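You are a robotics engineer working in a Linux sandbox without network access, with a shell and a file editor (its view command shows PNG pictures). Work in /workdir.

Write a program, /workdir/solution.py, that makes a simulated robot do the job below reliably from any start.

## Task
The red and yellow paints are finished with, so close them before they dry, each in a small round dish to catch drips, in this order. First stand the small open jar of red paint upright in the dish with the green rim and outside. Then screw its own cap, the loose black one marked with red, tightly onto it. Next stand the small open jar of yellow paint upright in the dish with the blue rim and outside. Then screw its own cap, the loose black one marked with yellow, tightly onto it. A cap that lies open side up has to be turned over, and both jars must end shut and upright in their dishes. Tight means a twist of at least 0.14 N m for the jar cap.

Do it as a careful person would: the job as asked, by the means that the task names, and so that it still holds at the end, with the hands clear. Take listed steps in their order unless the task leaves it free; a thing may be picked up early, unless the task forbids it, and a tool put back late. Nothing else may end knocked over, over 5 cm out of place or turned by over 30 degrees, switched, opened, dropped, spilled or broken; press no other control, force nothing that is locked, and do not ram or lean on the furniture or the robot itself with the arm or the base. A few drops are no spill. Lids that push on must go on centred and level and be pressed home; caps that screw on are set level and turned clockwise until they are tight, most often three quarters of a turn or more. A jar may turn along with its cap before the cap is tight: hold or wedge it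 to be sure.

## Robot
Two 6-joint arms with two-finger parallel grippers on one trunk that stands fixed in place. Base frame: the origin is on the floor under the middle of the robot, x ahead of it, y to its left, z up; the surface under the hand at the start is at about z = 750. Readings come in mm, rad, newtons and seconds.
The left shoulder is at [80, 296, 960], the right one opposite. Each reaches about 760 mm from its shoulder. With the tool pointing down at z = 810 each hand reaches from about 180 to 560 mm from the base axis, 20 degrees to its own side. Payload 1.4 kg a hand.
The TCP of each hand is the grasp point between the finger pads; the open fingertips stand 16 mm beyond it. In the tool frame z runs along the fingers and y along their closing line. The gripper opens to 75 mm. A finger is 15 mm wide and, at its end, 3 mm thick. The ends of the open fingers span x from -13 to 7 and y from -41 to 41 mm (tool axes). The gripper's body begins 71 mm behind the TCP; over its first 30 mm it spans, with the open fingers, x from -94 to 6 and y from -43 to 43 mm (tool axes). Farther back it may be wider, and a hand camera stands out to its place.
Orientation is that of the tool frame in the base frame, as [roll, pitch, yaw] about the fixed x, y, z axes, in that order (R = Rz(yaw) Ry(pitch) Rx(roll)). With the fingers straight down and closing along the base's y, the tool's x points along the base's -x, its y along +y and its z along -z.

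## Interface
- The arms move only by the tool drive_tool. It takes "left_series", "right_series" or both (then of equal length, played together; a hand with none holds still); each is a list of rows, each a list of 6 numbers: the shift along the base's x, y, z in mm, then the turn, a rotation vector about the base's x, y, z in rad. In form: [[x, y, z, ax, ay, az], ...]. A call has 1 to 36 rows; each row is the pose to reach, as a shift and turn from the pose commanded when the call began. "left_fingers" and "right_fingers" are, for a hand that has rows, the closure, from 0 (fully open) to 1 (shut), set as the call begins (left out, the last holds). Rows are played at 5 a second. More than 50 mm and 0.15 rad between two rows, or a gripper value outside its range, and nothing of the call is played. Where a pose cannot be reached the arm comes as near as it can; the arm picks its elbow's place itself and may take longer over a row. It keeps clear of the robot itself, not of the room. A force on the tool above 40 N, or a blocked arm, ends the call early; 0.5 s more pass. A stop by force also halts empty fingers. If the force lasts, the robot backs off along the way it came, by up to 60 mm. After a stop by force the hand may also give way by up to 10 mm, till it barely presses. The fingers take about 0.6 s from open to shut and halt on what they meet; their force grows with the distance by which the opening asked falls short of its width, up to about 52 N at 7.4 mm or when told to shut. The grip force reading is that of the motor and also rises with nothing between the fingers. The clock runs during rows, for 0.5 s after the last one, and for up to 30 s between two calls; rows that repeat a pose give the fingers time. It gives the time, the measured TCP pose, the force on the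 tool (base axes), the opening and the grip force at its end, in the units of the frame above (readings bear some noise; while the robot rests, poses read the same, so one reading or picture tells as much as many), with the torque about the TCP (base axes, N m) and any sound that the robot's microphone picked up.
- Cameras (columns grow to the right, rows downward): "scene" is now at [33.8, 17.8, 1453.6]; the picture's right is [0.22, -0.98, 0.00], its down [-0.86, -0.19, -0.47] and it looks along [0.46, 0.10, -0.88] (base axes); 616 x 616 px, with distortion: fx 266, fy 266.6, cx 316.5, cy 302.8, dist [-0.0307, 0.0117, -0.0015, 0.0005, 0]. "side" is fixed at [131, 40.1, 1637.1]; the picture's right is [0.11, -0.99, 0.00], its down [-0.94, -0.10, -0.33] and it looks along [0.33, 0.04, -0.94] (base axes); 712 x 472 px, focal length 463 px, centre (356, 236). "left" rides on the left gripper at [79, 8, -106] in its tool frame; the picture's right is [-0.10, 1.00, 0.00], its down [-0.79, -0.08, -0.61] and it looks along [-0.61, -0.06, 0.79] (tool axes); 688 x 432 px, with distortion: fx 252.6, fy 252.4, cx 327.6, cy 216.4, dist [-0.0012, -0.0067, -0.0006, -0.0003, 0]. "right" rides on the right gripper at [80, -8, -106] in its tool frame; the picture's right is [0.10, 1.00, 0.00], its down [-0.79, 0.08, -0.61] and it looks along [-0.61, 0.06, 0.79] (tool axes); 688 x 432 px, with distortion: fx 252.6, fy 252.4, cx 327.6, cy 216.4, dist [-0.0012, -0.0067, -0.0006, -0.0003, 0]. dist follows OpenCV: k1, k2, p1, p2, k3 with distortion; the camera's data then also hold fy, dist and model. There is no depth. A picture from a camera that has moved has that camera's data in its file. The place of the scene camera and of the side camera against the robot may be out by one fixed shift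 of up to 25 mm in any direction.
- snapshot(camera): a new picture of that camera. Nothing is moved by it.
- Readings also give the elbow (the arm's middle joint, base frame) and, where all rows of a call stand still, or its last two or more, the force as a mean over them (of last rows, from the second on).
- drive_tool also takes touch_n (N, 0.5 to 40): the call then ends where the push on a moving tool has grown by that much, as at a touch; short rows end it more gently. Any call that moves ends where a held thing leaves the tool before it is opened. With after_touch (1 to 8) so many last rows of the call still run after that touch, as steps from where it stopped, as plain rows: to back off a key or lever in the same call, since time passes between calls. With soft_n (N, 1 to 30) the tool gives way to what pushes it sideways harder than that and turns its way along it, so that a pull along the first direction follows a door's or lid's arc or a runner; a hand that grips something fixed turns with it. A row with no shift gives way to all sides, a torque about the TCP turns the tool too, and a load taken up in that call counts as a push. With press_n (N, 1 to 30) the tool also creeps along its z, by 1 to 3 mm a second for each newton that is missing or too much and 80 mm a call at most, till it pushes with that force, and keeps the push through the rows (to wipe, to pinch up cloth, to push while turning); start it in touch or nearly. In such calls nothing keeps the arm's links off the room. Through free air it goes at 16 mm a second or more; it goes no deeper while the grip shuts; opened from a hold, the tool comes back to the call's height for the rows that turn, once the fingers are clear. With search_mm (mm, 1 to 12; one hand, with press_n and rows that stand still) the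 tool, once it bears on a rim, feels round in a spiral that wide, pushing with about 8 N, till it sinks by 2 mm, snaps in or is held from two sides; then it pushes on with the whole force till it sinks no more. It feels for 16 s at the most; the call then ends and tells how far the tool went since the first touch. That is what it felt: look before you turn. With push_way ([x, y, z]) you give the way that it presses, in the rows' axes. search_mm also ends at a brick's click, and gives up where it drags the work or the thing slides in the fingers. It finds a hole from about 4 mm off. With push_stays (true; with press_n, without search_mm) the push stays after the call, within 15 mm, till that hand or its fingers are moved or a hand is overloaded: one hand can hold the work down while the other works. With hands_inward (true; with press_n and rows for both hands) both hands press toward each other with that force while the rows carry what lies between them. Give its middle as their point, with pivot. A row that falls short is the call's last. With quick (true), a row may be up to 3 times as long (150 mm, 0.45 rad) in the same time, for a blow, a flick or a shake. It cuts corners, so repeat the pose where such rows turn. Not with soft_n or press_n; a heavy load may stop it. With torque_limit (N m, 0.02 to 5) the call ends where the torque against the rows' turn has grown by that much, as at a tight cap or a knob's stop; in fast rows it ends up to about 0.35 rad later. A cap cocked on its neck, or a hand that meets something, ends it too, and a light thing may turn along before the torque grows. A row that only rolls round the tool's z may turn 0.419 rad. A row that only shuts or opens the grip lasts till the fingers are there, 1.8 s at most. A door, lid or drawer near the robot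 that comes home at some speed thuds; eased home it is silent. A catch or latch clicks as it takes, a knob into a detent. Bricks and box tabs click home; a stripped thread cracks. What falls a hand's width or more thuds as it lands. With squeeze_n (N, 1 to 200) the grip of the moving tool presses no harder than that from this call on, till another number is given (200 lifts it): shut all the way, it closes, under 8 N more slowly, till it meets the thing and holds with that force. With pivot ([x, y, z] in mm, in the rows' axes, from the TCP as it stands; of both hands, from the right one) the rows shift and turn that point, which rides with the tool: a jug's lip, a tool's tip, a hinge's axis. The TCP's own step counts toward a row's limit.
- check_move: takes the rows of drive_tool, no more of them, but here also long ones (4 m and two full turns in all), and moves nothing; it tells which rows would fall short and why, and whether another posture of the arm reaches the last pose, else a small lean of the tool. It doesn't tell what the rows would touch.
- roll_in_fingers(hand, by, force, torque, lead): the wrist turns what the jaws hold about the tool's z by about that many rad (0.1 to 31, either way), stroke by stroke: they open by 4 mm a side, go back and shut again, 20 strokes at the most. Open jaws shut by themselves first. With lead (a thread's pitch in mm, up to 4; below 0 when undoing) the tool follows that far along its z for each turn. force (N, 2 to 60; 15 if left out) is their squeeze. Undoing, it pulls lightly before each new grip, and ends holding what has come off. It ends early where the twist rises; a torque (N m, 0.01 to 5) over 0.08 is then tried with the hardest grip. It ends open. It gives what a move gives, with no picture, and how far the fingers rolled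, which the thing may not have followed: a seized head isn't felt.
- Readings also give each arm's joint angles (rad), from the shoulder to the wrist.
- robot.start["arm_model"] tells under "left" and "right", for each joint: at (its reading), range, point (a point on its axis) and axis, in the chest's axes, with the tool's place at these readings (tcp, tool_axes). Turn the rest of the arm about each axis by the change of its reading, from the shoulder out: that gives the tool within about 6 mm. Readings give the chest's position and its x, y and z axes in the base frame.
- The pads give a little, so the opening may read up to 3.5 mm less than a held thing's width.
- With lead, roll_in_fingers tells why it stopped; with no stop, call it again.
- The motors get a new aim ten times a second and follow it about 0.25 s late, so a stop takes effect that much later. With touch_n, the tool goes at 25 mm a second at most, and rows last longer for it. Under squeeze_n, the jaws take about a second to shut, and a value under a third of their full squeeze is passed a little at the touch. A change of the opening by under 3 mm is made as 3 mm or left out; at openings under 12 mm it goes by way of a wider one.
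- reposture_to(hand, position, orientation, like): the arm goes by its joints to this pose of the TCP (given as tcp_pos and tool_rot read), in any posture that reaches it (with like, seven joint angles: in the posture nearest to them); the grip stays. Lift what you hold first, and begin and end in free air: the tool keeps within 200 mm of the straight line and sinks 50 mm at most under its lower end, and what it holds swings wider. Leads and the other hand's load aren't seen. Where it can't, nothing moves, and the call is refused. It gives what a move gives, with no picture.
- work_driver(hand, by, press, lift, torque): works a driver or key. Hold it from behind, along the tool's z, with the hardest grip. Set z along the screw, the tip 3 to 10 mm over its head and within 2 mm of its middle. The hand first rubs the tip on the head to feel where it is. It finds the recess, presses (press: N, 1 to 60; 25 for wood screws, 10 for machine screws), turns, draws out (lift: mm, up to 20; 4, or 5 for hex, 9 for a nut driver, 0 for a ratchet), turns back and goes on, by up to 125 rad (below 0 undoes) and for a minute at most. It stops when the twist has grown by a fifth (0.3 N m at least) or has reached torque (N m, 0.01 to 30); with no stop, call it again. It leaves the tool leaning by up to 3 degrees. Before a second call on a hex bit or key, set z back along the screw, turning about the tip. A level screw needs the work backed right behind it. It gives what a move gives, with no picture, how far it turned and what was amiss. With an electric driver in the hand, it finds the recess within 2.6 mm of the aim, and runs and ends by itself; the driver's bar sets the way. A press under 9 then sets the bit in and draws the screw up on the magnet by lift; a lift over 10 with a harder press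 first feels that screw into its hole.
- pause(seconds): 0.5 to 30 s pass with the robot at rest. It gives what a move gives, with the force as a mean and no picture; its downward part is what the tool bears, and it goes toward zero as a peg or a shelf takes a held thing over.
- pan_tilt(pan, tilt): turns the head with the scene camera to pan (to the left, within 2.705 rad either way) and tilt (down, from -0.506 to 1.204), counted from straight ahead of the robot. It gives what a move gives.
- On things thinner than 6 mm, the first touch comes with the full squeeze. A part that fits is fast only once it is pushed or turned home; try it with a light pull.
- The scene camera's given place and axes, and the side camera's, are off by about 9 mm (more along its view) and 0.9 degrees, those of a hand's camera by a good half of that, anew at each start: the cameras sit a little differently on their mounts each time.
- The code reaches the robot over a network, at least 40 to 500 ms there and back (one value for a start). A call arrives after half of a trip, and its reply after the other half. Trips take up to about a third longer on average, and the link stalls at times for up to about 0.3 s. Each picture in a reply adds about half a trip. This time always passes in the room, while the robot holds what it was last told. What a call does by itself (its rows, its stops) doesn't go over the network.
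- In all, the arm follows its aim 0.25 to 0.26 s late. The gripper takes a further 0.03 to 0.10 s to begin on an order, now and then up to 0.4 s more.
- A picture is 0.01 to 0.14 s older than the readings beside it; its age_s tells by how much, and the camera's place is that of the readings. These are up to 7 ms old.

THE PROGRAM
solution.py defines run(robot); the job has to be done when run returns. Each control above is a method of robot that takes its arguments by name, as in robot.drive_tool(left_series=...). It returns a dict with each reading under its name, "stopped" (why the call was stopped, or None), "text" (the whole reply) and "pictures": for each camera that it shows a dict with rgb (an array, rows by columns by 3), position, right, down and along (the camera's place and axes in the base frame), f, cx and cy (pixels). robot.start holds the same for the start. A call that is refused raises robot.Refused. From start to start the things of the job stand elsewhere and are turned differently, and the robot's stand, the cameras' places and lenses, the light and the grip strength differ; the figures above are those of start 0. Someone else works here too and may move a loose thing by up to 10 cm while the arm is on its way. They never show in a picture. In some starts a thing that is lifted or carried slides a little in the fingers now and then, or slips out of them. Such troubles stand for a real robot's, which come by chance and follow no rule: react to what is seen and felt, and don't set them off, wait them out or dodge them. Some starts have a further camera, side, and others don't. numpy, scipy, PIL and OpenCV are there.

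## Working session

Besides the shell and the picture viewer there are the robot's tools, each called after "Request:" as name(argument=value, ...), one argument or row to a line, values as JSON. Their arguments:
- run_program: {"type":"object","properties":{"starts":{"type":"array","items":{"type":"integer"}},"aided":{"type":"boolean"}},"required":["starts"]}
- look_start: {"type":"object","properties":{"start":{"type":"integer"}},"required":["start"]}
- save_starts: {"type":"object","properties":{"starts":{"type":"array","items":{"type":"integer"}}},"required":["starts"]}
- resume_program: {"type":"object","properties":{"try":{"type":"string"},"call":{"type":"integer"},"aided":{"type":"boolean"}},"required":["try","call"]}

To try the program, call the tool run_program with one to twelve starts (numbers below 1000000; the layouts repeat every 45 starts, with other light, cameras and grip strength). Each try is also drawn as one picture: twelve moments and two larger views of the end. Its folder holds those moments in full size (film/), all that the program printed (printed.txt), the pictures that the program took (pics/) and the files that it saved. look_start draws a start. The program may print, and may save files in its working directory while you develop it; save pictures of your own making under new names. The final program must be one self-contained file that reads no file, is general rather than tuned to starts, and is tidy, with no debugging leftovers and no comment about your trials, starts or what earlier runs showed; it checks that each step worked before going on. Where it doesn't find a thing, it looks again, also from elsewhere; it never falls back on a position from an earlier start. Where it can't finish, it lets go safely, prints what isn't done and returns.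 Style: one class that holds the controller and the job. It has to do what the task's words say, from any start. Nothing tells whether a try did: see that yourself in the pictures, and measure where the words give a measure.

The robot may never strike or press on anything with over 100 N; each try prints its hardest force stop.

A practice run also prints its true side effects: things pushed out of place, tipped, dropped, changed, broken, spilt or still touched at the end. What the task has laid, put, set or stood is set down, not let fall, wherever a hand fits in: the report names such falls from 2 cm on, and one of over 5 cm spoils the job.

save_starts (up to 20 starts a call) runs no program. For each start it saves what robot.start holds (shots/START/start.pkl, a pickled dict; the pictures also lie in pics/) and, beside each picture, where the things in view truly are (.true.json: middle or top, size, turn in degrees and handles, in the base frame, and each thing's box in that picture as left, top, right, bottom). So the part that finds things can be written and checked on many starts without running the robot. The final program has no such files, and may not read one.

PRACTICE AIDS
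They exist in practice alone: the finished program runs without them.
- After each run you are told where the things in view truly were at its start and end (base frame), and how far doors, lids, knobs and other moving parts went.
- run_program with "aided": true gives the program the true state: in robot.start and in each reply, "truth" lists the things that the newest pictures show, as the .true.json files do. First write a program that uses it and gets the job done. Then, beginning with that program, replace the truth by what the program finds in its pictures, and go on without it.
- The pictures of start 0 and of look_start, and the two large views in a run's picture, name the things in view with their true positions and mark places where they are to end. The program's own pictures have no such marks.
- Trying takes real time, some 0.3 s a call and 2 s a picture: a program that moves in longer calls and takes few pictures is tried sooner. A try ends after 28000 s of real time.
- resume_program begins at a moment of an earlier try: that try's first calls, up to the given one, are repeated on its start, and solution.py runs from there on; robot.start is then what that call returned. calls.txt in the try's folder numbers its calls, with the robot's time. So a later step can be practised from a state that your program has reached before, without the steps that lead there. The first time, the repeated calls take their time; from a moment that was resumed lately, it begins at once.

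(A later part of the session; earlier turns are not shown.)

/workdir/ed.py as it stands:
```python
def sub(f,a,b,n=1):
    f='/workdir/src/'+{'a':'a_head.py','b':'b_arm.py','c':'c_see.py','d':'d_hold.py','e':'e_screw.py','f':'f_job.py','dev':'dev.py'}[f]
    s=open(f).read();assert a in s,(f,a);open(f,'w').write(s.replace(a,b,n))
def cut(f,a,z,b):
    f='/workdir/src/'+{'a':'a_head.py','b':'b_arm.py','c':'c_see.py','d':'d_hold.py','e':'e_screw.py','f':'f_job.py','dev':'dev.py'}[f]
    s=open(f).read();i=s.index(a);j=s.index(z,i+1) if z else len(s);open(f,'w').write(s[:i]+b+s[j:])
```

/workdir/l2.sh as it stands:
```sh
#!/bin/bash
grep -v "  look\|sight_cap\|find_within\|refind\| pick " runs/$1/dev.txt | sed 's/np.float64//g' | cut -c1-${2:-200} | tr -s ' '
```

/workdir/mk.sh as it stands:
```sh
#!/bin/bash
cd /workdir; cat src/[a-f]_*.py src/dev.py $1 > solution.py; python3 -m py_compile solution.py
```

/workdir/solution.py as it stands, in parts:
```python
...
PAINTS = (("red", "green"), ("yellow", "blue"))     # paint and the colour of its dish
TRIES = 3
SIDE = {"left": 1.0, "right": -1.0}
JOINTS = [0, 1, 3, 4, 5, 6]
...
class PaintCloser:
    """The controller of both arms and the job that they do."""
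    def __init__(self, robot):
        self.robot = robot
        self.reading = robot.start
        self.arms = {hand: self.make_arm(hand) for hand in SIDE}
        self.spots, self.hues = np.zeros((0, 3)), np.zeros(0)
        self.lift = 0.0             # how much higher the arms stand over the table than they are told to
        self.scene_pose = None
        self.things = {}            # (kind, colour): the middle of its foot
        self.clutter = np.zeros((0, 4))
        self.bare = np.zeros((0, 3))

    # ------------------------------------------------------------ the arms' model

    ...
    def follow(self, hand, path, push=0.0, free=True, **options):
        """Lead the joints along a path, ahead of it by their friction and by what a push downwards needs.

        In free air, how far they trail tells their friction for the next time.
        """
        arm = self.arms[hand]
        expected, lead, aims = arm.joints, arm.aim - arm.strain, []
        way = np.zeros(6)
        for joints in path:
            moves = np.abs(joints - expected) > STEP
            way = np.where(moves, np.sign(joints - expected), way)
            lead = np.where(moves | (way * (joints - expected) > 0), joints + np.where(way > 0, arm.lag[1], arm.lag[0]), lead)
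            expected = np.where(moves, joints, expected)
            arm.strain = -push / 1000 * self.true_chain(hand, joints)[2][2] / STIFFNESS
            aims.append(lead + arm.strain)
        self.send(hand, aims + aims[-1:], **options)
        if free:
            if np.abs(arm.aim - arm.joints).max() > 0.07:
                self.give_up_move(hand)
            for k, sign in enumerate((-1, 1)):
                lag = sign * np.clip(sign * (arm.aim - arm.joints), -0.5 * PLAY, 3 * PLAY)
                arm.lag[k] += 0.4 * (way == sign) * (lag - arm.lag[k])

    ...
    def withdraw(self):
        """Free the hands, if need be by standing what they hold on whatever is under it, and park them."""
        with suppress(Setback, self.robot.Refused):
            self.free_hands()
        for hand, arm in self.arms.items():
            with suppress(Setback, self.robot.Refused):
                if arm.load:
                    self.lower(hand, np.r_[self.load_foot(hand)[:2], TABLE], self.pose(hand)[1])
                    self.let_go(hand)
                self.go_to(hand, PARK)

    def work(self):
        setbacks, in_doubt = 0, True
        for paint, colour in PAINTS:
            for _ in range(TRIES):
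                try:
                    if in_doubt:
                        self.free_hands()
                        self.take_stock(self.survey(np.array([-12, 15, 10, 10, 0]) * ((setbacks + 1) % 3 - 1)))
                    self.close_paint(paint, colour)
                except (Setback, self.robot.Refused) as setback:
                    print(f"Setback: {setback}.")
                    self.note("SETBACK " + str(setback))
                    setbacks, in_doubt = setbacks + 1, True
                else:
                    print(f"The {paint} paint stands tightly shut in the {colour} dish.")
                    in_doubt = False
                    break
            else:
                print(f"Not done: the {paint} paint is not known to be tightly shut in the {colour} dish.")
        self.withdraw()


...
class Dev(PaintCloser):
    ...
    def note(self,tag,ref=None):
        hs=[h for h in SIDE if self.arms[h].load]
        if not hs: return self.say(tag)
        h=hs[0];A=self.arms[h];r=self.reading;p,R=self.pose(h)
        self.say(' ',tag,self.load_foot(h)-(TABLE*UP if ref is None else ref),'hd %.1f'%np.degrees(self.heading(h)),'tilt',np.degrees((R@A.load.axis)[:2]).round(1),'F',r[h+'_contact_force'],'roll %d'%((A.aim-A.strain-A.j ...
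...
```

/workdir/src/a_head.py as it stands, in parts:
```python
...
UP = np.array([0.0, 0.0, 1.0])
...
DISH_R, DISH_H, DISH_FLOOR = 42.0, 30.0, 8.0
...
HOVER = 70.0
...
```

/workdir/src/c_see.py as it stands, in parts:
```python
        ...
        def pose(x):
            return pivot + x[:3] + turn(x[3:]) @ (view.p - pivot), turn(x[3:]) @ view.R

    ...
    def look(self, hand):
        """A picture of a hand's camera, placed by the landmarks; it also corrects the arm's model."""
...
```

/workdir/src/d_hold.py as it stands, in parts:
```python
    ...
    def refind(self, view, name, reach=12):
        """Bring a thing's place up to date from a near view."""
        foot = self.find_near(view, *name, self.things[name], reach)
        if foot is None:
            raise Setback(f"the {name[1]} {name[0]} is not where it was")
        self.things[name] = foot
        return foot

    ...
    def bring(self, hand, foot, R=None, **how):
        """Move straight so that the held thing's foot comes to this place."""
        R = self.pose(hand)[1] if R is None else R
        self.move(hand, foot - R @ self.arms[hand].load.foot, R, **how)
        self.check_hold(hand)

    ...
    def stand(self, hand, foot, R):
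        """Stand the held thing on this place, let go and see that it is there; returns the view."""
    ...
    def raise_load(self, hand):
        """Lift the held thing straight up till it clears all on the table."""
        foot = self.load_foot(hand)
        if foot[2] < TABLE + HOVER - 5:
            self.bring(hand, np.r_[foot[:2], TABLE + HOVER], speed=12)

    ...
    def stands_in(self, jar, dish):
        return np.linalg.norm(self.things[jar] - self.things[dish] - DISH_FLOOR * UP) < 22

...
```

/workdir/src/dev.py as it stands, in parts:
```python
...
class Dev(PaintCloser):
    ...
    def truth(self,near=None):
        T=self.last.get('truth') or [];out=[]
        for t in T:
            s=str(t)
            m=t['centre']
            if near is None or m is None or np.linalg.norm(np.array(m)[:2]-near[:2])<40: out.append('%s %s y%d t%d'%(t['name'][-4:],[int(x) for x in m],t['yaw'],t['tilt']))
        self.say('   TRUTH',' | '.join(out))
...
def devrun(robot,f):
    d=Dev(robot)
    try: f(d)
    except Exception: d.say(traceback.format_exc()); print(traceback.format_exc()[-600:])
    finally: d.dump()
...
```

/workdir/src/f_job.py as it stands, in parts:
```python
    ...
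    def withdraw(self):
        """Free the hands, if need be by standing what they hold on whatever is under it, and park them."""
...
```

View /workdir/runs/055_start6/film.png

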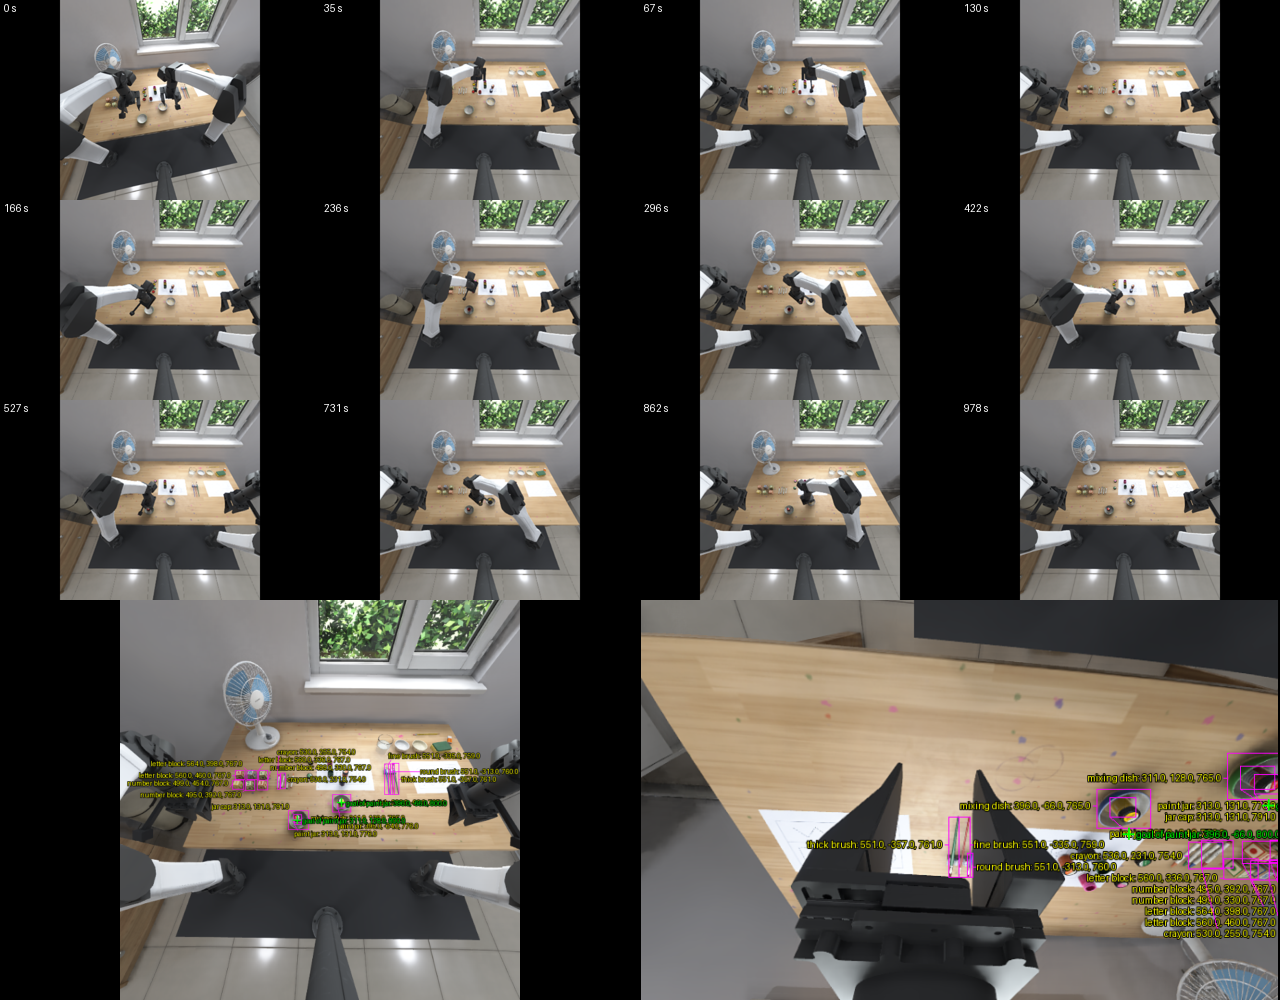

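```bash
cd /workdir && cat blob.py; cat t19.py; python3 blob.py 53 6 7; cat > t23.py <<'E'
def f(d):
    jar,dish=('jar','yellow'),('dish','blue')
    d.raise_load('right')
    R=d.pose('right')[1]
    d.bring('right', d.things[dish] + HOVER * UP, R, speed=18)
    floor = d.refind(d.look('right'), dish) + DISH_FLOOR * UP
    d.stand('right', floor, R)
    d.truth(floor)
    print(d.stands_in(jar,dish))
    d.withdraw()
def run(robot): devrun(robot,f)
E
./mk.sh "blob_.py t23.py"
```

```text
import sys,pickle,glob,base64,zlib
D=pickle.load(open(glob.glob(f'/workdir/runs/{int(sys.argv[1]):03d}_start{sys.argv[2]}/dump.pkl')[0],'rb'))
if len(sys.argv)>3: n,tag,s=D['cps'][int(sys.argv[3])];print('call',n,tag)
else: s=pickle.dumps(D['state'])
open('/workdir/blob_.py','w').write('BLOB=%r\n'%base64.b64encode(zlib.compress(s)))
def run(robot):
    def f(d):
        jar,cap,dish=('jar',PAINT[0]),('cap',PAINT[0]),('dish',PAINT[1])
        plan=d.plan_screwing(jar,dish)
        d.screw(cap,jar,dish,plan)
    devrun(robot,f)
call 439 free_hands
```

Request:
resume_program(
  try="053_start6",
  call=439,
  aided=true,
)

```text
start 6: the program ran to its end; ended at 715 s after 19 calls; force stops 0; side effects: none; picture: runs/056_start6/film.png
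truly, at the start (base frame, mm): 
truly, at the end (base frame, mm): paint jar middle [311.0, 133.0, 776.0], turned -107.0 degrees; mixing dish middle [311.0, 128.0, 765.0], turned 87.0 degrees; paint jar middle [398.0, -63.0, 776.0], turned -71.0 degrees; mixing dish middle [396.0, -66.0, 765.0], turned -160.0 degrees; jar cap middle [311.0, 133.0, 791.0], turned -126.0 degrees; number block middle [495.0, 392.0, 767.0], turned -78.0 degrees; number block middle [499.0, 454.0, 767.0], turned -95.0 degrees; number block middle [499.0, 330.0, 767.0], turned -93.0 degrees; letter block middle [564.0, 398.0, 767.0], turned -99.0 degrees; letter block middle [560.0, 336.0, 767.0], turned -86.0 degrees; letter block middle [560.0, 460.0, 767.0], turned -83.0 degrees; crayon middle [530.0, 255.0, 754.0], turned 3.0 degrees; fine brush middle [551.0, -335.0, 759.0], turned 0.0 degrees; crayon middle [536.0, 231.0, 754.0], turned -4.0 degrees; thick brush middle [551.0, -357.0, 761.0], turned 0.0 degrees; round brush middle [551.0, -313.0, 760.0], turned 0.0 degrees
True
```

```bash
cd /workdir && ./l2.sh 056_start6 180
```

```text
 702.9 borne [ 2.55 2.33 21.17] hd 34.8 tilt [-1.4 -1.2] F [-1.2, 0.1, 2.9] roll 0 26.5 
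 702.9 lower ['right', array([399.42, -61.17, 758. ])] -> True cpu 0.1
 708.9 TRUTH jar [398, -63, 776] y-71 t0 | dish [396, -66, 765] y-160 t0
 708.9 CP 0 call 18 free_hands
 708.9 free_hands [] -> None cpu 0.0
```

```bash
cd /workdir && cat > x.py <<'E'
import glob,re
T=[]
for f in sorted(glob.glob('runs/05[2-5]*/dev.txt')):
    seq=None;out=[]
    for l in list(open(f))+['CP 0 call 0 end']:
        if re.search(r'CP \d+ call \d+',l):
            if seq and len(seq)>4:
                tot=0
                for a,b in zip(seq,seq[1:]):
                    d=(a-b)%360
                    tot+=d if d<300 else d-360
                out.append(tot);T.append(tot)
            seq=[] if 'screw' in l else None
        m=re.search(r' (before|after) .*REL (-?\d+)',l)
        if m and seq is not None: seq.append(int(m[2]))
    print(f[5:-8],out,end='; ')
print();print(sorted(T))
E
./py x.py
```

```text
052_start19 [324, 314]; 052_start3 [324, 314]; 052_start8 [324, 315]; 052_start9 [324, 313]; 053_start0 [324, 314, 0]; 053_start10 [323, 313]; 053_start12 [324, 315]; 053_start13 [324, 314]; 053_start14 [324, 313]; 053_start15 []; 053_start16 [324, 314]; 053_start17 [323, 314]; 053_start4 [324, 313]; 053_start5 [324, 314]; 053_start6 [324]; 053_start7 [324, 315]; 054_start15 [324, 313]; 055_start1 [323, 314]; 055_start11 [324, 315]; 055_start18 [325, 313]; 055_start2 [324, 314]; 055_start48 [324, 314]; 055_start53 [324, 315]; 055_start6 [325, 313]; 055_start64 [324, 312]; 
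[0, 312, 313, 313, 313, 313, 313, 313, 313, 314, 314, 314, 314, 314, 314, 314, 314, 314, 314, 315, 315, 315, 315, 315, 323, 323, 323, 324, 324, 324, 324, 324, 324, 324, 324, 324, 324, 324, 324, 324, 324, 324, 324, 324, 324, 324, 325, 325]
```

```bash
cd /workdir && for i in 20 21 22; do echo "--- t$i"; cat t$i.py; done; for r in runs/04[2-9]* runs/05[01]*; do echo $r $(grep -o "^PAINT=.*" $r/solution.py) $(grep -c . $r/dev.txt) $(tail -c 1500 $r/solution.py | md5sum | cut -c1-6); done
```

```text
--- t20
def run(robot):
    def f(d):
        jar,cap,dish=('jar',PAINT[0]),('cap',PAINT[0]),('dish',PAINT[1])
        plan=d.plan_screwing(jar,dish)
        d.run_down(jar,dish,plan);d.checkpoint('down')
    devrun(robot,f)
--- t21
def run(robot):
    def f(d):
        jar,cap,dish=('jar',PAINT[0]),('cap',PAINT[0]),('dish',PAINT[1])
        hand=[h for h in SIDE if d.arms[h].load][0];arm=d.arms[hand]
        mid=d.heading_to(hand,d.things[jar]);out=turn(mid*UP)[:,0];side=turn(mid*UP)[:,1]
        plan=SimpleNamespace(hand=hand,lean=0.0,first=mid+1.3,last=mid-1.3)
        def go(poses,force,**o):
            path=d.path(hand,poses);aims=[]
            for q in path:
                arm.strain=(np.array(force)/1000)@d.true_chain(hand,q)[2][:3]/STIFFNESS;aims.append(q+arm.strain)
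            return d.send(hand,aims+aims[-1:],**o)
        def poses(foot,to,h0,h1,tilt,n):
            o=[]
            for s in d.eased(n):
                R=turn(np.radians(tilt))@tool_turn(h0+s*(h1-h0));o.append((foot+s*(to-foot)-R@arm.load.foot,R))
            return o
        def trial(h0,h1,push,tilt=(0,0,0),lat=np.zeros(3),off=np.zeros(3),tag='',regrip=True):
            if regrip: d.regrip(plan,h0,d.things[jar][2]+CAP_HOME)
            d.sight_cap(d.take(hand));foot=d.load_foot(hand);to=np.r_[(d.things[dish]+off)[:2],d.things[jar][2]+CAP_HOME]
            F=lat-push*UP
            go(poses(foot,to,h0,h0,(0,0,0),1),[0,0,-3])
            go(poses(to,to,h0,h0,tilt,0.3),[0,0,-0.7*push]);go(poses(to,to,h0,h0,tilt,0.3),F)
            go(poses(to,to,h0,h1,tilt,12*abs(h1-h0)),F);r=d.reading
            d.sight_cap(d.take(hand))
            d.say(tag,push,'tilt',np.round(tilt),'lat',np.round(lat),'F',r[hand+'_contact_force'],'Tz',r[hand+'_ft_torque'][2],'lag',((arm.aim-arm.strain-arm.joints)*1000).round(0),d.reltxt())
            go(poses(to,to,h1,h1,(0,0,0),0.3),[0,0,0])
        def undo(): trial(mid,mid+.7,33,tag='undo',regrip=True)
        trial(mid+.7,mid,18,tag='flat');undo()
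        for t in (4*out,-4*out,4*side,-4*side):
            trial(mid+.7,mid,18,tilt=t,tag='tilt',regrip=False);undo()
        for L,w in ((4,out),(4,-out),(7,out),(7,-out),(7,side),(7,-side)):
            trial(mid+.7,mid,18,lat=L*w,off=14*w,tag='wedge',regrip=False);undo()
        d.let_go(hand)
    devrun(robot,f)
--- t22
def run(robot):
    def f(d):
        jar,cap,dish=('jar',PAINT[0]),('cap',PAINT[0]),('dish',PAINT[1])
        hand=[h for h in SIDE if d.arms[h].load][0];arm=d.arms[hand]
        mid=d.heading_to(hand,d.things[jar])
        plan=SimpleNamespace(hand=hand,lean=0.0,first=mid+1.3,last=mid-1.3)
        d.regrip(plan,mid-1.2,d.things[jar][2]+CAP_HOME)
        d.stroke(plan,mid-1.2,mid-.4,dish,hard=True)
        d.stroke(plan,mid-.4,mid+1.2,dish)
        for lim in (.08,.1,.08,.1,.1,None,.1,.12,.1,.12,.1,.08):
            d.say('TEXT limit',lim)
            d.regrip(plan,mid+.39,d.things[jar][2]+CAP_HOME)
            d.stroke(plan,mid+.39,mid-.39,dish,hard=True,**({'torque_limit':lim} if lim else {}))
        d.let_go(hand)
    devrun(robot,f)
runs/042_start1 PAINT=('red','green') 40 cd72ea
runs/043_start1 PAINT=('red','green') 19 c1ee65
runs/044_start1 PAINT=('red','green') 50 719223
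runs/045_start1 347 37dcfb
runs/045_start2 370 37dcfb
runs/045_start3 266 37dcfb
runs/045_start8 266 37dcfb
runs/046_start1 PAINT=('yellow','blue') 16 bab2bd
runs/047_start1 PAINT=('yellow','blue') 78 ba927b
runs/048_start1 PAINT=('yellow','blue') 11 2f95e6
runs/049_start1 PAINT=('yellow','blue') 26 4d9bef
runs/050_start1 PAINT=('yellow','blue') 107 21a389
runs/051_start1 PAINT=('red','green') 107 4db05c
```

```bash
cd /workdir && for i in 14 15 16 17 18; do echo "--- t$i $(stat -c %y t$i.py | cut -c6-16)"; head -c 700 t$i.py; done; for r in runs/03[3-9]* runs/04[01]*; do echo $r $(grep -o "^PAINT=.*" $r/solution.py) $(grep -c . $r/dev.txt) $(stat -c %y $r/dev.txt | cut -c6-16); done
```

```text
--- t14 12-31 01:50
def run(robot):
    def f(d):
        d.take_stock(d.survey(np.zeros(5)));d.checkpoint('stock');d.say(d.things)
        d.say('TRUTH',[(t['name'],t['centre'],t['tilt']) for v in d.views[:1] for t in (v.truth if hasattr(v,'truth') else v['truth'])])
    devrun(robot,f)
--- t15 12-31 03:11
def run(robot):
    def f(d):
        jar,cap,dish=('jar',PAINT[0]),('cap',PAINT[0]),('dish',PAINT[1])
        hand=[h for h in SIDE if d.arms[h].load][0];arm=d.arms[hand]
        st=d.heading_to(hand,d.things[jar])
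        plan=SimpleNamespace(hand=hand,lean=0.0,first=st+1.3,last=st-1.3)
        d.run_down(jar,dish,plan);d.checkpoint('down')
        mid=st
        for push,lim in TESTS:
            d.regrip(plan,mid+0.39,d.things[jar][2]+CAP_HOME)
            d.sight_cap(d.take(hand));d.note('before')
            path,still=d.orbit(plan,mid+.39,mid-.39),[arm.joints]*2
            d.follow(hand,still,push=0.75*push,free=False)
            d.follow(hand,still,push=push,free=False)
           --- t16 12-31 03:22
def run(robot):
    def f(d):
        jar,cap,dish=('jar',PAINT[0]),('cap',PAINT[0]),('dish',PAINT[1])
        hand=[h for h in SIDE if d.arms[h].load][0];arm=d.arms[hand]
        mid=d.heading_to(hand,d.things[jar])
        plan=SimpleNamespace(hand=hand,lean=0.0,first=mid+1.3,last=mid-1.3)
        def go(poses,force):
            # force: 3-vector exerted by the tool
            path=d.path(hand,poses);aims=[]
            for q in path:
                arm.strain=(np.array(force)/1000)@d.true_chain(hand,q)[2][:3]/STIFFNESS;aims.append(q+arm.strain)
            d.send(hand,aims+aims[-1:])
        def poses(foot,h0,h1,tilt,n):
            out=[]
            for s in d.eased(n):
             --- t17 12-31 04:03
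def run(robot):
    def f(d):
        jar,cap,dish=('jar',PAINT[0]),('cap',PAINT[0]),('dish',PAINT[1])
        hand=[h for h in SIDE if d.arms[h].load][0];arm=d.arms[hand]
        mid=d.heading_to(hand,d.things[jar])
        plan=SimpleNamespace(hand=hand,lean=0.0,first=mid+1.3,last=mid-1.3)
        def lag(tag):
            p,R=d.read_pose(hand)
            d.say(tag,'F',d.reading[hand+'_contact_force'],'T',d.reading[hand+'_ft_torque'],'lag',(p-arm.aim_pose[0]).round(1),'stop',d.reading['stopped'])
        def pressed(push,press,h0,h1,lim=None):
            d.regrip(plan,h0,d.things[jar][2]+CAP_HOME);d.sight_cap(d.take(hand));d.note('before')
            path,still=d.orbit(plan,h0,h1),[arm.--- t18 12-31 05:12
def run(robot):
    def f(d):
        jar,cap,dish=('jar',PAINT[0]),('cap',PAINT[0]),('dish',PAINT[1])
        hand=[h for h in SIDE if d.arms[h].load][0];arm=d.arms[hand]
        other='left' if hand=='right' else 'right';side=SIDE[other]
        plan=SimpleNamespace(hand=hand,lean=0.0)
        h0=-0.3*side*-1*-1 if 0 else 0.3*-side
        d.bring(hand,d.load_foot(hand)+60*UP,speed=12)
        place=np.array([370.0,-70*side,TABLE+140])
        d.bring(hand,place,tool_turn(h0),within=1.5)
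        d.look(hand)
        R=tool_turn(np.radians(-120*side)+np.pi,np.radians(-70));z=R[:,2]
        grip=lambda gap:d.load_foot(hand)-(CAP_HOME-10)*UP-gap*z-R@GRIP
        d.grip(other,AJAR+10)
        runs/033_start10 13 12-31 01:57
runs/033_start11 13 12-31 01:57
runs/033_start12 13 12-31 01:57
runs/033_start13 13 12-31 01:57
runs/033_start14 13 12-31 01:57
runs/033_start15 13 12-31 01:57
runs/033_start16 13 12-31 01:57
runs/033_start17 13 12-31 01:57
runs/033_start18 13 12-31 01:57
runs/033_start19 13 12-31 01:57
runs/034_start1 0 12-31 02:04
runs/035_start11 190 12-31 02:25
runs/035_start18 191 12-31 02:21
runs/036_start18 PAINT=('yellow','blue') 34 12-31 02:39
runs/037_start18 PAINT=('yellow','blue') 56 12-31 02:43
runs/038_start18 PAINT=('yellow','blue') 94 12-31 02:50
runs/039_start1 97 12-31 02:59
runs/039_start2 102 12-31 03:00
runs/039_start3 102 12-31 02:59
runs/039_start8 281 12-31 03:10
runs/040_start1 PAINT=('red','green');TESTS=[(30,None),(33,None),(36,None),(27,0.16),(30,0.16),(33,0.16)] 107 12-31 03:20
runs/041_start1 PAINT=('red','green') 89 12-31 03:30
```

```bash
cd /workdir && tail -c +700 t18.py; for r in runs/04[3-9]_* runs/05[01]_*; do echo $r $(grep -c "other='left'" $r/solution.py); done; for r in 043 044 049; do echo == $r; ./l2.sh ${r}_start1 150 | tail -28; done
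```

```text
 d.travel(other,grip(60),R,'give')
        for gap in (40,20,0):
            d.move(other,grip(gap),R,speed=10,within=1.5);d.look(other)
        d.say('width',d.grip(other,0))
        d.sight_cap(d.take(hand));d.note('before')
        def rep(tag):
            r=d.reading
            d.say(tag,'hdA %.1f hdB %.1f'%(np.degrees(d.heading(hand)),np.degrees(d.heading(other))),'TA',r[hand+'_ft_torque'][2],'TB',r[other+'_ft_torque'][2],'lagA %.0f'%((arm.aim-arm.joints)[5]*1000),d.reltxt()[:12])
        foot=d.load_foot(hand)
        def go(h):
            Rr=tool_turn(h);d.follow(hand,d.line(hand,foot-Rr@arm.load.foot,Rr,10),free=False);d.read_joints(other);d.take(hand);rep('%.0f'%np.degrees(h-h0))
        for a in (15,30,20,15,*np.arange(12,-40,-3)):
            go(h0+np.radians(a))
            if abs(d.reading[hand+'_ft_torque'][2])>0.5: break
    devrun(robot,f)
runs/043_start1 1
runs/044_start1 1
runs/045_start1 0
runs/045_start2 0
runs/045_start3 0
runs/045_start8 0
runs/046_start1 0
runs/047_start1 0
runs/048_start1 1
runs/049_start1 1
runs/050_start1 0
runs/051_start1 0
== 043
 377.0 Traceback (most recent call last):
 File "solution.py", line 1465, in devrun
 try: f(d)
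 ~^^^
 File "solution.py", line 1490, in f
 d.bring(hand,place,tool_turn(h0),within=1.5)
 ~~~~~~~^^^^^^^^^^^^^^^^^^^^^^^^^^^^^^^^^^^^^
 File "solution.py", line 1046, in bring
 self.move(hand, foot - R @ self.arms[hand].load.foot, R, **how)
 ~~~~~~~~~^^^^^^^^^^^^^^^^^^^^^^^^^^^^^^^^^^^^^^^^^^^^^^^^^^^^^^
 File "solution.py", line 585, in move
 self.follow(hand, self.line(hand, p, R, speed))
 ~~~~~~~~~^^^^^^^^^^^^^^^^^^^
 File "solution.py", line 580, in line
 return self.path(hand, [(start_p + share * (p - start_p), turn(share * swing) @ start_R) for share in shares])
 ~~~~~~~~~^^^^^^^^^^^^^^^^^^^^^^^^^^^^^^^^^^^^^^^^^^^^^^^^^^^^^^^^^^^^^^^^^^^^^^^^^^^^^^^^^^^^^^^^^^^^^^
 File "solution.py", line 572, in path
 raise Setback(f"the {hand} arm cannot reach along its way")
<run_path>.Setback: the left arm cannot reach along its way

== 044
 456.9 -40 hdA -16.1 hdB -60.9 FA [-0.2, 0.9, 0.4] TA [0.02, 0.19, 1.03] FB [0.4, 0.4, -0.9] TB [0.13, -0.04, -1.0] lagA [ 19. 5. 12. -9. 5
 460.1 -45 hdA -20.4 hdB -60.7 FA [-0.1, 0.9, 2.4] TA [0.05, 0.16, 1.18] FB [1.1, 1.0, -0.3] TB [0.18, -0.06, -1.08] lagA [ 20. 11. 11. -6. 
 463.2 -50 hdA -26.0 hdB -61.0 FA [-0.6, 1.9, 0.6] TA [0.14, 0.2, 1.03] FB [0.7, 0.3, 0.6] TB [0.0, -0.03, -0.93] lagA [ 20. 6. 1. -12. 1. 
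 466.4 -55 hdA -29.3 hdB -60.9 FA [2.2, -1.0, -0.7] TA [0.11, 0.15, 1.37] FB [-0.6, -0.1, 0.6] TB [0.02, -0.18, -1.25] lagA [ 24. -17. 6. -7. 
 469.7 -60 hdA -32.0 hdB -60.7 FA [2.6, -0.6, -0.7] TA [0.15, 0.38, 1.66] FB [0.1, 0.8, -0.5] TB [0.1, -0.3, -1.5] lagA [ 29. -15. 4. -7. -6.
 473.4 -65 hdA -36.3 hdB -60.0 FA [7.6, -1.7, 0.8] TA [-0.06, 0.58, 1.76] FB [-0.8, -0.9, 0.0] TB [0.22, -0.57, -1.63] lagA [ 34. -18. 3. -4. 
 477.2 -70 hdA -38.6 hdB -59.8 FA [5.9, -0.8, 0.2] TA [-0.11, 0.86, 2.28] FB [-1.3, -1.1, 0.2] TB [0.41, -0.77, -2.05] lagA [ 41. -17. 5. -5. 
 481.4 -75 hdA -44.5 hdB -58.6 FA [8.9, 0.1, 0.3] TA [-0.25, 1.14, 2.13] FB [-2.4, -1.5, 0.5] TB [0.56, -1.1, -1.9] lagA [ 47. -19. 6. -13. 16
 485.3 -80 hdA -45.9 hdB -58.4 FA [5.6, 1.9, -0.9] TA [-0.19, 1.34, 2.68] FB [-2.6, -1.6, 0.0] TB [0.59, -1.31, -2.38] lagA [ 57. -21. 6. -9. 
 490.7 Traceback (most recent call last):
 File "solution.py", line 1465, in devrun
 try: f(d)
 ~^^^
 File "solution.py", line 1507, in f
 go(h0+np.radians(a))
 ~~^^^^^^^^^^^^^^^^^^
 File "solution.py", line 1505, in go
 Rr=tool_turn(h);d.follow(hand,d.line(hand,foot-Rr@arm.load.foot,Rr,10),free=False);d.read_joints(other);d.take(hand);rep('%.0f'%np.degrees(h-h0))
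 ~~~~~~~~^^^^^^^^^^^^^^^^^^^^^^^^^^^^^^^^^^^^^^^^^^^^^^^^^^^^^^^^^^
 File "solution.py", line 550, in follow
 at_limit = self.send(hand, aims + aims[-1:], **options)
 File "solution.py", line 1450, in send
 try: return super().send(hand,aims,**o)
 ~~~~~~~~~~~~^^^^^^^^^^^^^^^
 File "solution.py", line 512, in send
 raise Setback(f"the {hand} arm {stop}")
<run_path>.Setback: the left arm stopped in row 18 (right hand): the held thing left the tool; the commanded pose is now the measured one

== 049
 780.9 width 30.8
 780.9 before [368.68 -69.71 139.97] hd -17.4 tilt [0.1 0.1] F [-1.4, -2.8, -1.0] roll -1 31.1 v4 REL 137 c 373,-54,896 y-45 t0 j 373,-54,880 y178 t
 784.2 15 hdA -2.4 hdB 60.0 TA -0.07 TB 0.03 lagA -6 v5 REL 152 c
 787.5 30 hdA 12.7 hdB 60.0 TA -0.07 TB 0.03 lagA -3 v6 REL 167 c
 790.5 20 hdA 3.3 hdB 59.8 TA 0.07 TB -0.04 lagA 15 v7 REL 158 c
 792.8 15 hdA -1.5 hdB 59.8 TA 0.09 TB -0.01 lagA 20 v8 REL 153 c
 794.9 12 hdA -4.8 hdB 59.8 TA 0.07 TB -0.02 lagA 15 v9 REL 150 c
 797.1 9 hdA -7.7 hdB 59.8 TA 0.1 TB -0.04 lagA 16 v10 REL 147 
 799.2 6 hdA -10.6 hdB 59.8 TA 0.05 TB 0.0 lagA 19 v11 REL 144 
 801.3 3 hdA -13.6 hdB 59.8 TA 0.07 TB -0.02 lagA 19 v12 REL 141 
 803.4 0 hdA -16.6 hdB 59.7 TA 0.08 TB -0.09 lagA 19 v13 REL 138 
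 805.6 -3 hdA -19.2 hdB 59.7 TA 0.18 TB -0.07 lagA 25 v14 REL 135 
 807.7 -6 hdA -22.1 hdB 59.6 TA 0.17 TB -0.13 lagA 27 v15 REL 133 
 810.1 -9 hdA -24.9 hdB 59.6 TA 0.17 TB -0.15 lagA 29 v16 REL 130 
 812.5 -12 hdA -28.0 hdB 59.7 TA 0.15 TB -0.16 lagA 29 v17 REL 127 
 814.8 -15 hdA -30.6 hdB 59.6 TA 0.2 TB -0.25 lagA 36 v18 REL 125 
 817.2 -18 hdA -33.6 hdB 59.7 TA 0.31 TB -0.19 lagA 34 v19 REL 122 
 819.5 -21 hdA -36.2 hdB 59.7 TA 0.28 TB -0.28 lagA 43 v20 REL 120 
 821.9 -24 hdA -39.3 hdB 59.6 TA 0.31 TB -0.28 lagA 38 v21 REL 116 
 824.2 -27 hdA -42.2 hdB 59.6 TA 0.3 TB -0.27 lagA 41 v22 REL 114 
 826.6 -30 hdA -43.8 hdB 59.6 TA 0.56 TB -0.54 lagA 64 v23 REL 112 
```

```bash
cd /workdir && for r in 046 047 048; do echo == $r; ./l2.sh ${r}_start1 400 | grep -o "^ *[0-9.]* *[a-z]* *[0-9]*\|REL -\?[0-9]*\|F \[[^]]*\]" | tr '\n' ' ' | sed 's/ \([0-9][0-9][0-9]\.[0-9]\)/\n\1/g' | grep REL | cut -c1-80; done; for r in 050 051; do echo == $r; grep -o "REL -\?[0-9]*\|limit [0-9.None]*" runs/${r}_start1/dev.txt | tr '\n' ' '; echo; done; echo == 044;  ./l2.sh 044_start1 400 | sed 's/F[AB] \[[^]]*\]//g; s/lagA \[[^]]*\]//; s/lagB \[[^]]*\]//' | cut -c1-130 | head -24
```

```text
== 046
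674.3 before  F [-0.3, -0.2, 5.5] REL 76 
700.9 after  F [-0.4, 0.3, -2.8] REL -71 
717.1 before  F [-1.6, -1.5, 1.6] REL -71 
727.6 after  F [1.4, 2.0, -2.2] REL 140 
747.1 before  F [1.0, 0.0, 1.6] REL 140 
757.7 after  F [2.6, 1.2, -0.8] REL 136 
== 047
779.4 flat 18 F [-0.6, 2.7, 18.2] REL 131 
796.5 undo 33 F [0.7, 1.7, 32.7] REL 166 
806.0 tilt 18 F [-0.7, 0.9, 19.4] REL 136 
826.9 undo 33 F [0.3, 0.8, 32.2] REL 171 
836.4 tilt 18 F [-0.5, 1.0, 20.2] REL 137 
853.6 undo 33 F [0.0, 0.7, 32.5] REL 173 
863.1 tilt 18 F [-2.6, -1.5, 19.4] REL 137 
881.7 undo 33 F [0.7, 1.3, 32.4] REL 172 
891.2 tilt 18 F [-1.3, 0.4, 18.9] REL 139 
908.4 undo 33 F [0.9, 0.8, 33.5] REL 174 
917.9 wedge 18 F [-5.7, -3.5, 18.1] REL 140 
937.4 undo 33 F [0.3, 2.2, 31.2] REL 174 
947.2 wedge 18 F [1.4, 2.2, 17.6] REL 142 
965.9 undo 33 F [0.3, 1.1, 32.3] REL 177 
975.6 wedge 18 F [-6.4, -3.7, 16.9] REL 140 
995.7 undo 33 F [1.9, 2.0, 30.7] REL 175 1005.5 wedge 18 F [3.8, 4.0, 17.9] REL 
== 048
== 050
REL 137 REL 177 REL 177 REL -95 limit 0.08 REL -95 REL -135 limit 0.1 REL -136 REL -174 limit 0.08 REL -173 REL -174 limit 0.1 REL -174 REL -173 limit 0.1 REL -174 REL 147 limit None REL 148 REL 124 limit 0.1 REL 124 REL 124 limit 0.12 REL 124 REL 124 limit 0.1 REL 124 REL 123 limit 0.12 REL 123 REL 124 limit 0.1 REL 123 REL 123 limit 0.08 REL 123 REL 123 
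== 051
REL -106 REL -65 REL -65 REL 24 limit 0.08 REL 23 REL 22 limit 0.1 REL 22 REL -21 limit 0.08 REL -21 REL -64 limit 0.1 REL -65 REL -106 limit 0.1 REL -107 REL -127 limit None REL -126 REL -126 limit 0.1 REL -126 REL -126 limit 0.12 REL -126 REL -127 limit 0.1 REL -126 REL -126 limit 0.12 REL -126 REL -126 limit 0.1 REL -126 REL -126 limit 0.08 REL -126 REL -126 
== 044
 409.1 width 31.1
 409.1 before [368.58 68.7 140.5 ] hd 16.8 tilt [0.3 0.4] F [3.4, -1.5, -0.5] roll 8 31.4 v4 REL -106 c 366,83,896 y161 t1 j 366,8
 412.6 15 hdA 31.8 hdB -59.9  TA [-0.01, -0.08, -0.05]  TB [0.12, 0.03, -0.01]  v5 REL -92 c 366,83,896 y176 t0 j 366,83,881 y-92 
 416.1 30 hdA 46.9 hdB -59.9  TA [-0.01, -0.04, -0.01]  TB [0.03, -0.01, 0.03]  v6 REL -77 c 366,83,897 y-169 t0 j 366,83,881 y-92
 419.7 45 hdA 62.0 hdB -59.9  TA [0.1, 0.08, -0.06]  TB [-0.08, -0.12, 0.03]  v7 REL -62 c 366,84,897 y-154 t0 j 366,84,881 y-92 t
 423.0 30 hdA 47.4 hdB -60.1  TA [0.0, -0.09, 0.09]  TB [0.08, 0.01, 0.01]  v8 REL -77 c 366,84,897 y-169 t0 j 366,84,881 y-92 t0
 425.9 20 hdA 37.2 hdB -60.1  TA [-0.06, -0.07, 0.06]  TB [0.03, 0.01, -0.01]  v9 REL -86 c 366,84,896 y-179 t0 j 366,84,881 y-93 
 428.4 15 hdA 32.4 hdB -60.1  TA [-0.02, -0.03, 0.08]  TB [0.02, 0.01, -0.04]  v10 REL -90 c 366,84,897 y177 t1 j 366,84,881 y-93 
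 430.7 10 hdA 27.2 hdB -60.1  TA [0.04, -0.02, 0.1]  TB [-0.02, 0.02, 0.01]  v11 REL -96 c 366,84,897 y171 t0 j 366,84,881 y-93 t0
 433.1 5 hdA 22.4 hdB -60.1  TA [-0.14, -0.1, 0.1]  TB [0.14, 0.04, -0.04]  v12 REL -100 c 366,84,896 y167 t1 j 366,84,881 y-93 t1
 435.4 0 hdA 17.8 hdB -60.1  TA [-0.12, -0.05, 0.18]  TB [0.04, 0.06, -0.09]  v13 REL -105 c 366,84,896 y162 t1 j 366,84,881 y-93 
 437.8 -5 hdA 12.9 hdB -60.1  TA [-0.15, -0.12, 0.18]  TB [0.1, 0.0, -0.09]  v14 REL -110 c 366,84,897 y157 t1 j 366,84,881 y-93 t
 440.2 -10 hdA 8.1 hdB -60.2  TA [-0.09, -0.01, 0.21]  TB [0.05, 0.07, -0.14]  v15 REL -115 c 366,84,897 y152 t0 j 366,84,881 y-93
 442.7 -15 hdA 3.4 hdB -60.1  TA [-0.12, -0.16, 0.3]  TB [0.09, 0.02, -0.18]  v16 REL -119 c 366,84,897 y148 t0 j 366,84,881 y-93 
 445.3 -20 hdA -1.3 hdB -60.1  TA [-0.08, 0.02, 0.25]  TB [0.06, 0.05, -0.16]  v17 REL -124 c 366,84,896 y143 t0 j 366,84,881 y-93
 447.8 -25 hdA -4.2 hdB -60.2  TA [-0.05, 0.07, 0.55]  TB [0.09, 0.0, -0.55]  v18 REL -127 c 367,84,896 y140 t0 j 366,84,881 y-93 
 450.6 -30 hdA -5.8 hdB -60.4  TA [-0.08, 0.07, 1.12]  TB [0.22, -0.02, -1.01]  v19 REL -128 c 368,83,897 y139 t0 j 368,83,882 y-9
 453.7 -35 hdA -10.0 hdB -60.8  TA [0.08, 0.05, 1.29]  TB [0.2, -0.04, -1.2]  v20 REL -128 c 370,83,897 y135 t0 j 369,83,882 y-97 
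 456.9 -40 hdA -16.1 hdB -60.9  TA [0.02, 0.19, 1.03]  TB [0.13, -0.04, -1.0]  v21 REL -128 c 369,85,897 y129 t0 j 369,85,882 y-10
 460.1 -45 hdA -20.4 hdB -60.7  TA [0.05, 0.16, 1.18]  TB [0.18, -0.06, -1.08]  v22 REL -129 c 368,85,896 y124 t0 j 368,85,881 y-1
 463.2 -50 hdA -26.0 hdB -61.0  TA [0.14, 0.2, 1.03]  TB [0.0, -0.03, -0.93]  v23 REL -128 c 368,86,896 y119 t1 j 368,86,881 y-113
 466.4 -55 hdA -29.3 hdB -60.9  TA [0.11, 0.15, 1.37]  TB [0.02, -0.18, -1.25]  v24 REL -128 c 368,86,896 y116 t1 j 367,86,881 y-1
 469.7 -60 hdA -32.0 hdB -60.7  TA [0.15, 0.38, 1.66]  TB [0.1, -0.3, -1.5]  v25 REL -128 c 368,87,897 y113 t1 j 368,87,881 y-119 
 473.4 -65 hdA -36.3 hdB -60.0  TA [-0.06, 0.58, 1.76]  TB [0.22, -0.57, -1.63]  v26 REL -127 c 367,88,896 y109 t1 j 367,88,880 y-
```

```bash
cd /workdir && cat > fin.sh <<'E'
#!/bin/bash
cd /workdir; (cat src/[a-f]_*.py | grep -v '^ *self\.note(' ; printf '\n\ndef run(robot):\n    PaintCloser(robot).work()\n') > solution.py; python3 -m py_compile solution.py
E
chmod +x fin.sh; cat > x.py <<'E'
from ed import *
sub('a','TRIES = 3\n','TRIES = 5                                           # for each paint\n')
sub('b','''            lead = np.where(moves | (way * (joints - expected) > 0), joints + np.where(way > 0, arm.lag[1], arm.lag[0]), lead)''',
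'''            goes_on = moves | (way * (joints - expected) > 0)
            lead = np.where(goes_on, joints + np.where(way > 0, arm.lag[1], arm.lag[0]), lead)''')
sub('b','''        self.clutter = np.zeros((0, 4))
        self.bare = np.zeros((0, 3))
''','''        self.clutter = np.zeros((0, 4))
        self.bare = np.zeros((0, 3))
        self.mishaps = (Setback, robot.Refused, np.linalg.LinAlgError)
''')
sub('f','with suppress(Setback, self.robot.Refused):','with suppress(*self.mishaps):',2)
sub('f','except (Setback, self.robot.Refused) as setback:','except self.mishaps as setback:')
E
./py x.py; ./fin.sh; awk 'length>120{print FILENAME":"FNR": "length}' solution.py; python3 -m pyflakes solution.py 2>&1 | head; python3 - <<'E'
import ast,re
s=open('/workdir/solution.py').read();t=ast.parse(s)
names=[n.name for n in ast.walk(t) if isinstance(n,ast.FunctionDef)]+[x.id for n in t.body if isinstance(n,ast.Assign) for y in n.targets for x in ast.walk(y) if isinstance(x,ast.Name)]
print('unused',[n for n in names if len(re.findall(r'\b'+n+r'\b',s))<2])
for f in ast.walk(t):
    if isinstance(f,ast.FunctionDef):
        st={x.id for x in ast.walk(f) if isinstance(x,ast.Name) and isinstance(x.ctx,ast.Store)}|{a.arg for a in f.args.args}
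        ld={x.id for x in ast.walk(f) if isinstance(x,ast.Name) and isinstance(x.ctx,ast.Load)}
        if st-ld-{'_','self'}: print(f.name,st-ld-{'_','self'})
print([f.name for f in ast.walk(t) if isinstance(f,ast.FunctionDef) and not ast.get_docstring(f)])
E
wc solution.py; tail -62 solution.py
```

```text
solution.py:1196: 121
solution.py:1222: 123
solution.py:1232: 121
python3.13: No module named pyflakes
unused ['run', '__init__', 'SHOULDER_H']
['turn', 'turn_between', 'unit', 'wrap', 'ramp', 'ring', 'square', 'make_view', 'project', 'table_grid', 'run', 'tint', 'share', 'brightness', '__init__', 'make_arm', 'read_pose', 'kinship', 'pose', 'read_joints', 'give_up_move', 'go_to', 'hand_points', 'camera_pose', 'add_spots', 'note_fix', 'parked', 'check_hold', 'load_foot', 'stands_in', 'heading', 'work', 'room', 'pose', 'errors', 'filled', 'suits', 'suits', 'add']
 1419  8885 73041 solution.py
        """Carry one paint from wherever it has got to, to standing tightly shut in its dish."""
        jar, cap, dish = ("jar", paint), ("cap", paint), ("dish", colour)
        for name in (jar, cap, dish):
            if name not in self.things:
                raise Setback(f"the {name[1]} {name[0]} is nowhere to be seen")
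        if not self.stands_in(jar, dish):
            self.stand_in_dish(jar, dish)
        self.clear_way()
        plan = self.plan_screwing(jar, dish)
        if self.things[cap][2] > TABLE + CAP_HOME:
            self.hover(cap, plan.hand, plan.first, plan.lean)
            self.pick(cap, plan.hand, plan.first, plan.lean)
        else:
            self.ready_cap(cap, plan.hand, plan.lean)
            self.put_on(cap, jar, dish, plan)
        self.screw(cap, jar, dish, plan)

    def free_hands(self):
        """Set down what the hands hold and draw them back from everything."""
        for arm in self.arms.values():
            if arm.load and arm.width < arm.load.width - 6:
                arm.load = None
        for hand in sorted(SIDE, key=lambda hand: bool(self.arms[hand].load)):
            if self.arms[hand].load:
                self.set_down(hand)
            elif self.pose(hand)[0][2] < TABLE + 90 or self.arms[hand].width < AJAR - 5:
                self.let_go(hand)

    def withdraw(self):
        """Free the hands, if need be by standing what they hold on whatever is under it, and park them."""
        with suppress(*self.mishaps):
            self.free_hands()
        for hand, arm in self.arms.items():
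            with suppress(*self.mishaps):
                if arm.load:
                    self.lower(hand, np.r_[self.load_foot(hand)[:2], TABLE], self.pose(hand)[1])
                    self.let_go(hand)
                self.go_to(hand, PARK)

    def work(self):
        setbacks, in_doubt = 0, True
        for paint, colour in PAINTS:
            for _ in range(TRIES):
                try:
                    if in_doubt:
                        self.free_hands()
                        self.take_stock(self.survey(np.array([-12, 15, 10, 10, 0]) * ((setbacks + 1) % 3 - 1)))
                    self.close_paint(paint, colour)
                except self.mishaps as setback:
                    print(f"Setback: {setback}.")
                    setbacks, in_doubt = setbacks + 1, True
                else:
                    print(f"The {paint} paint stands tightly shut in the {colour} dish.")
                    in_doubt = False
                    break
            else:
                print(f"Not done: the {paint} paint is not known to be tightly shut in the {colour} dish.")
        self.withdraw()


def run(robot):
    PaintCloser(robot).work()
```

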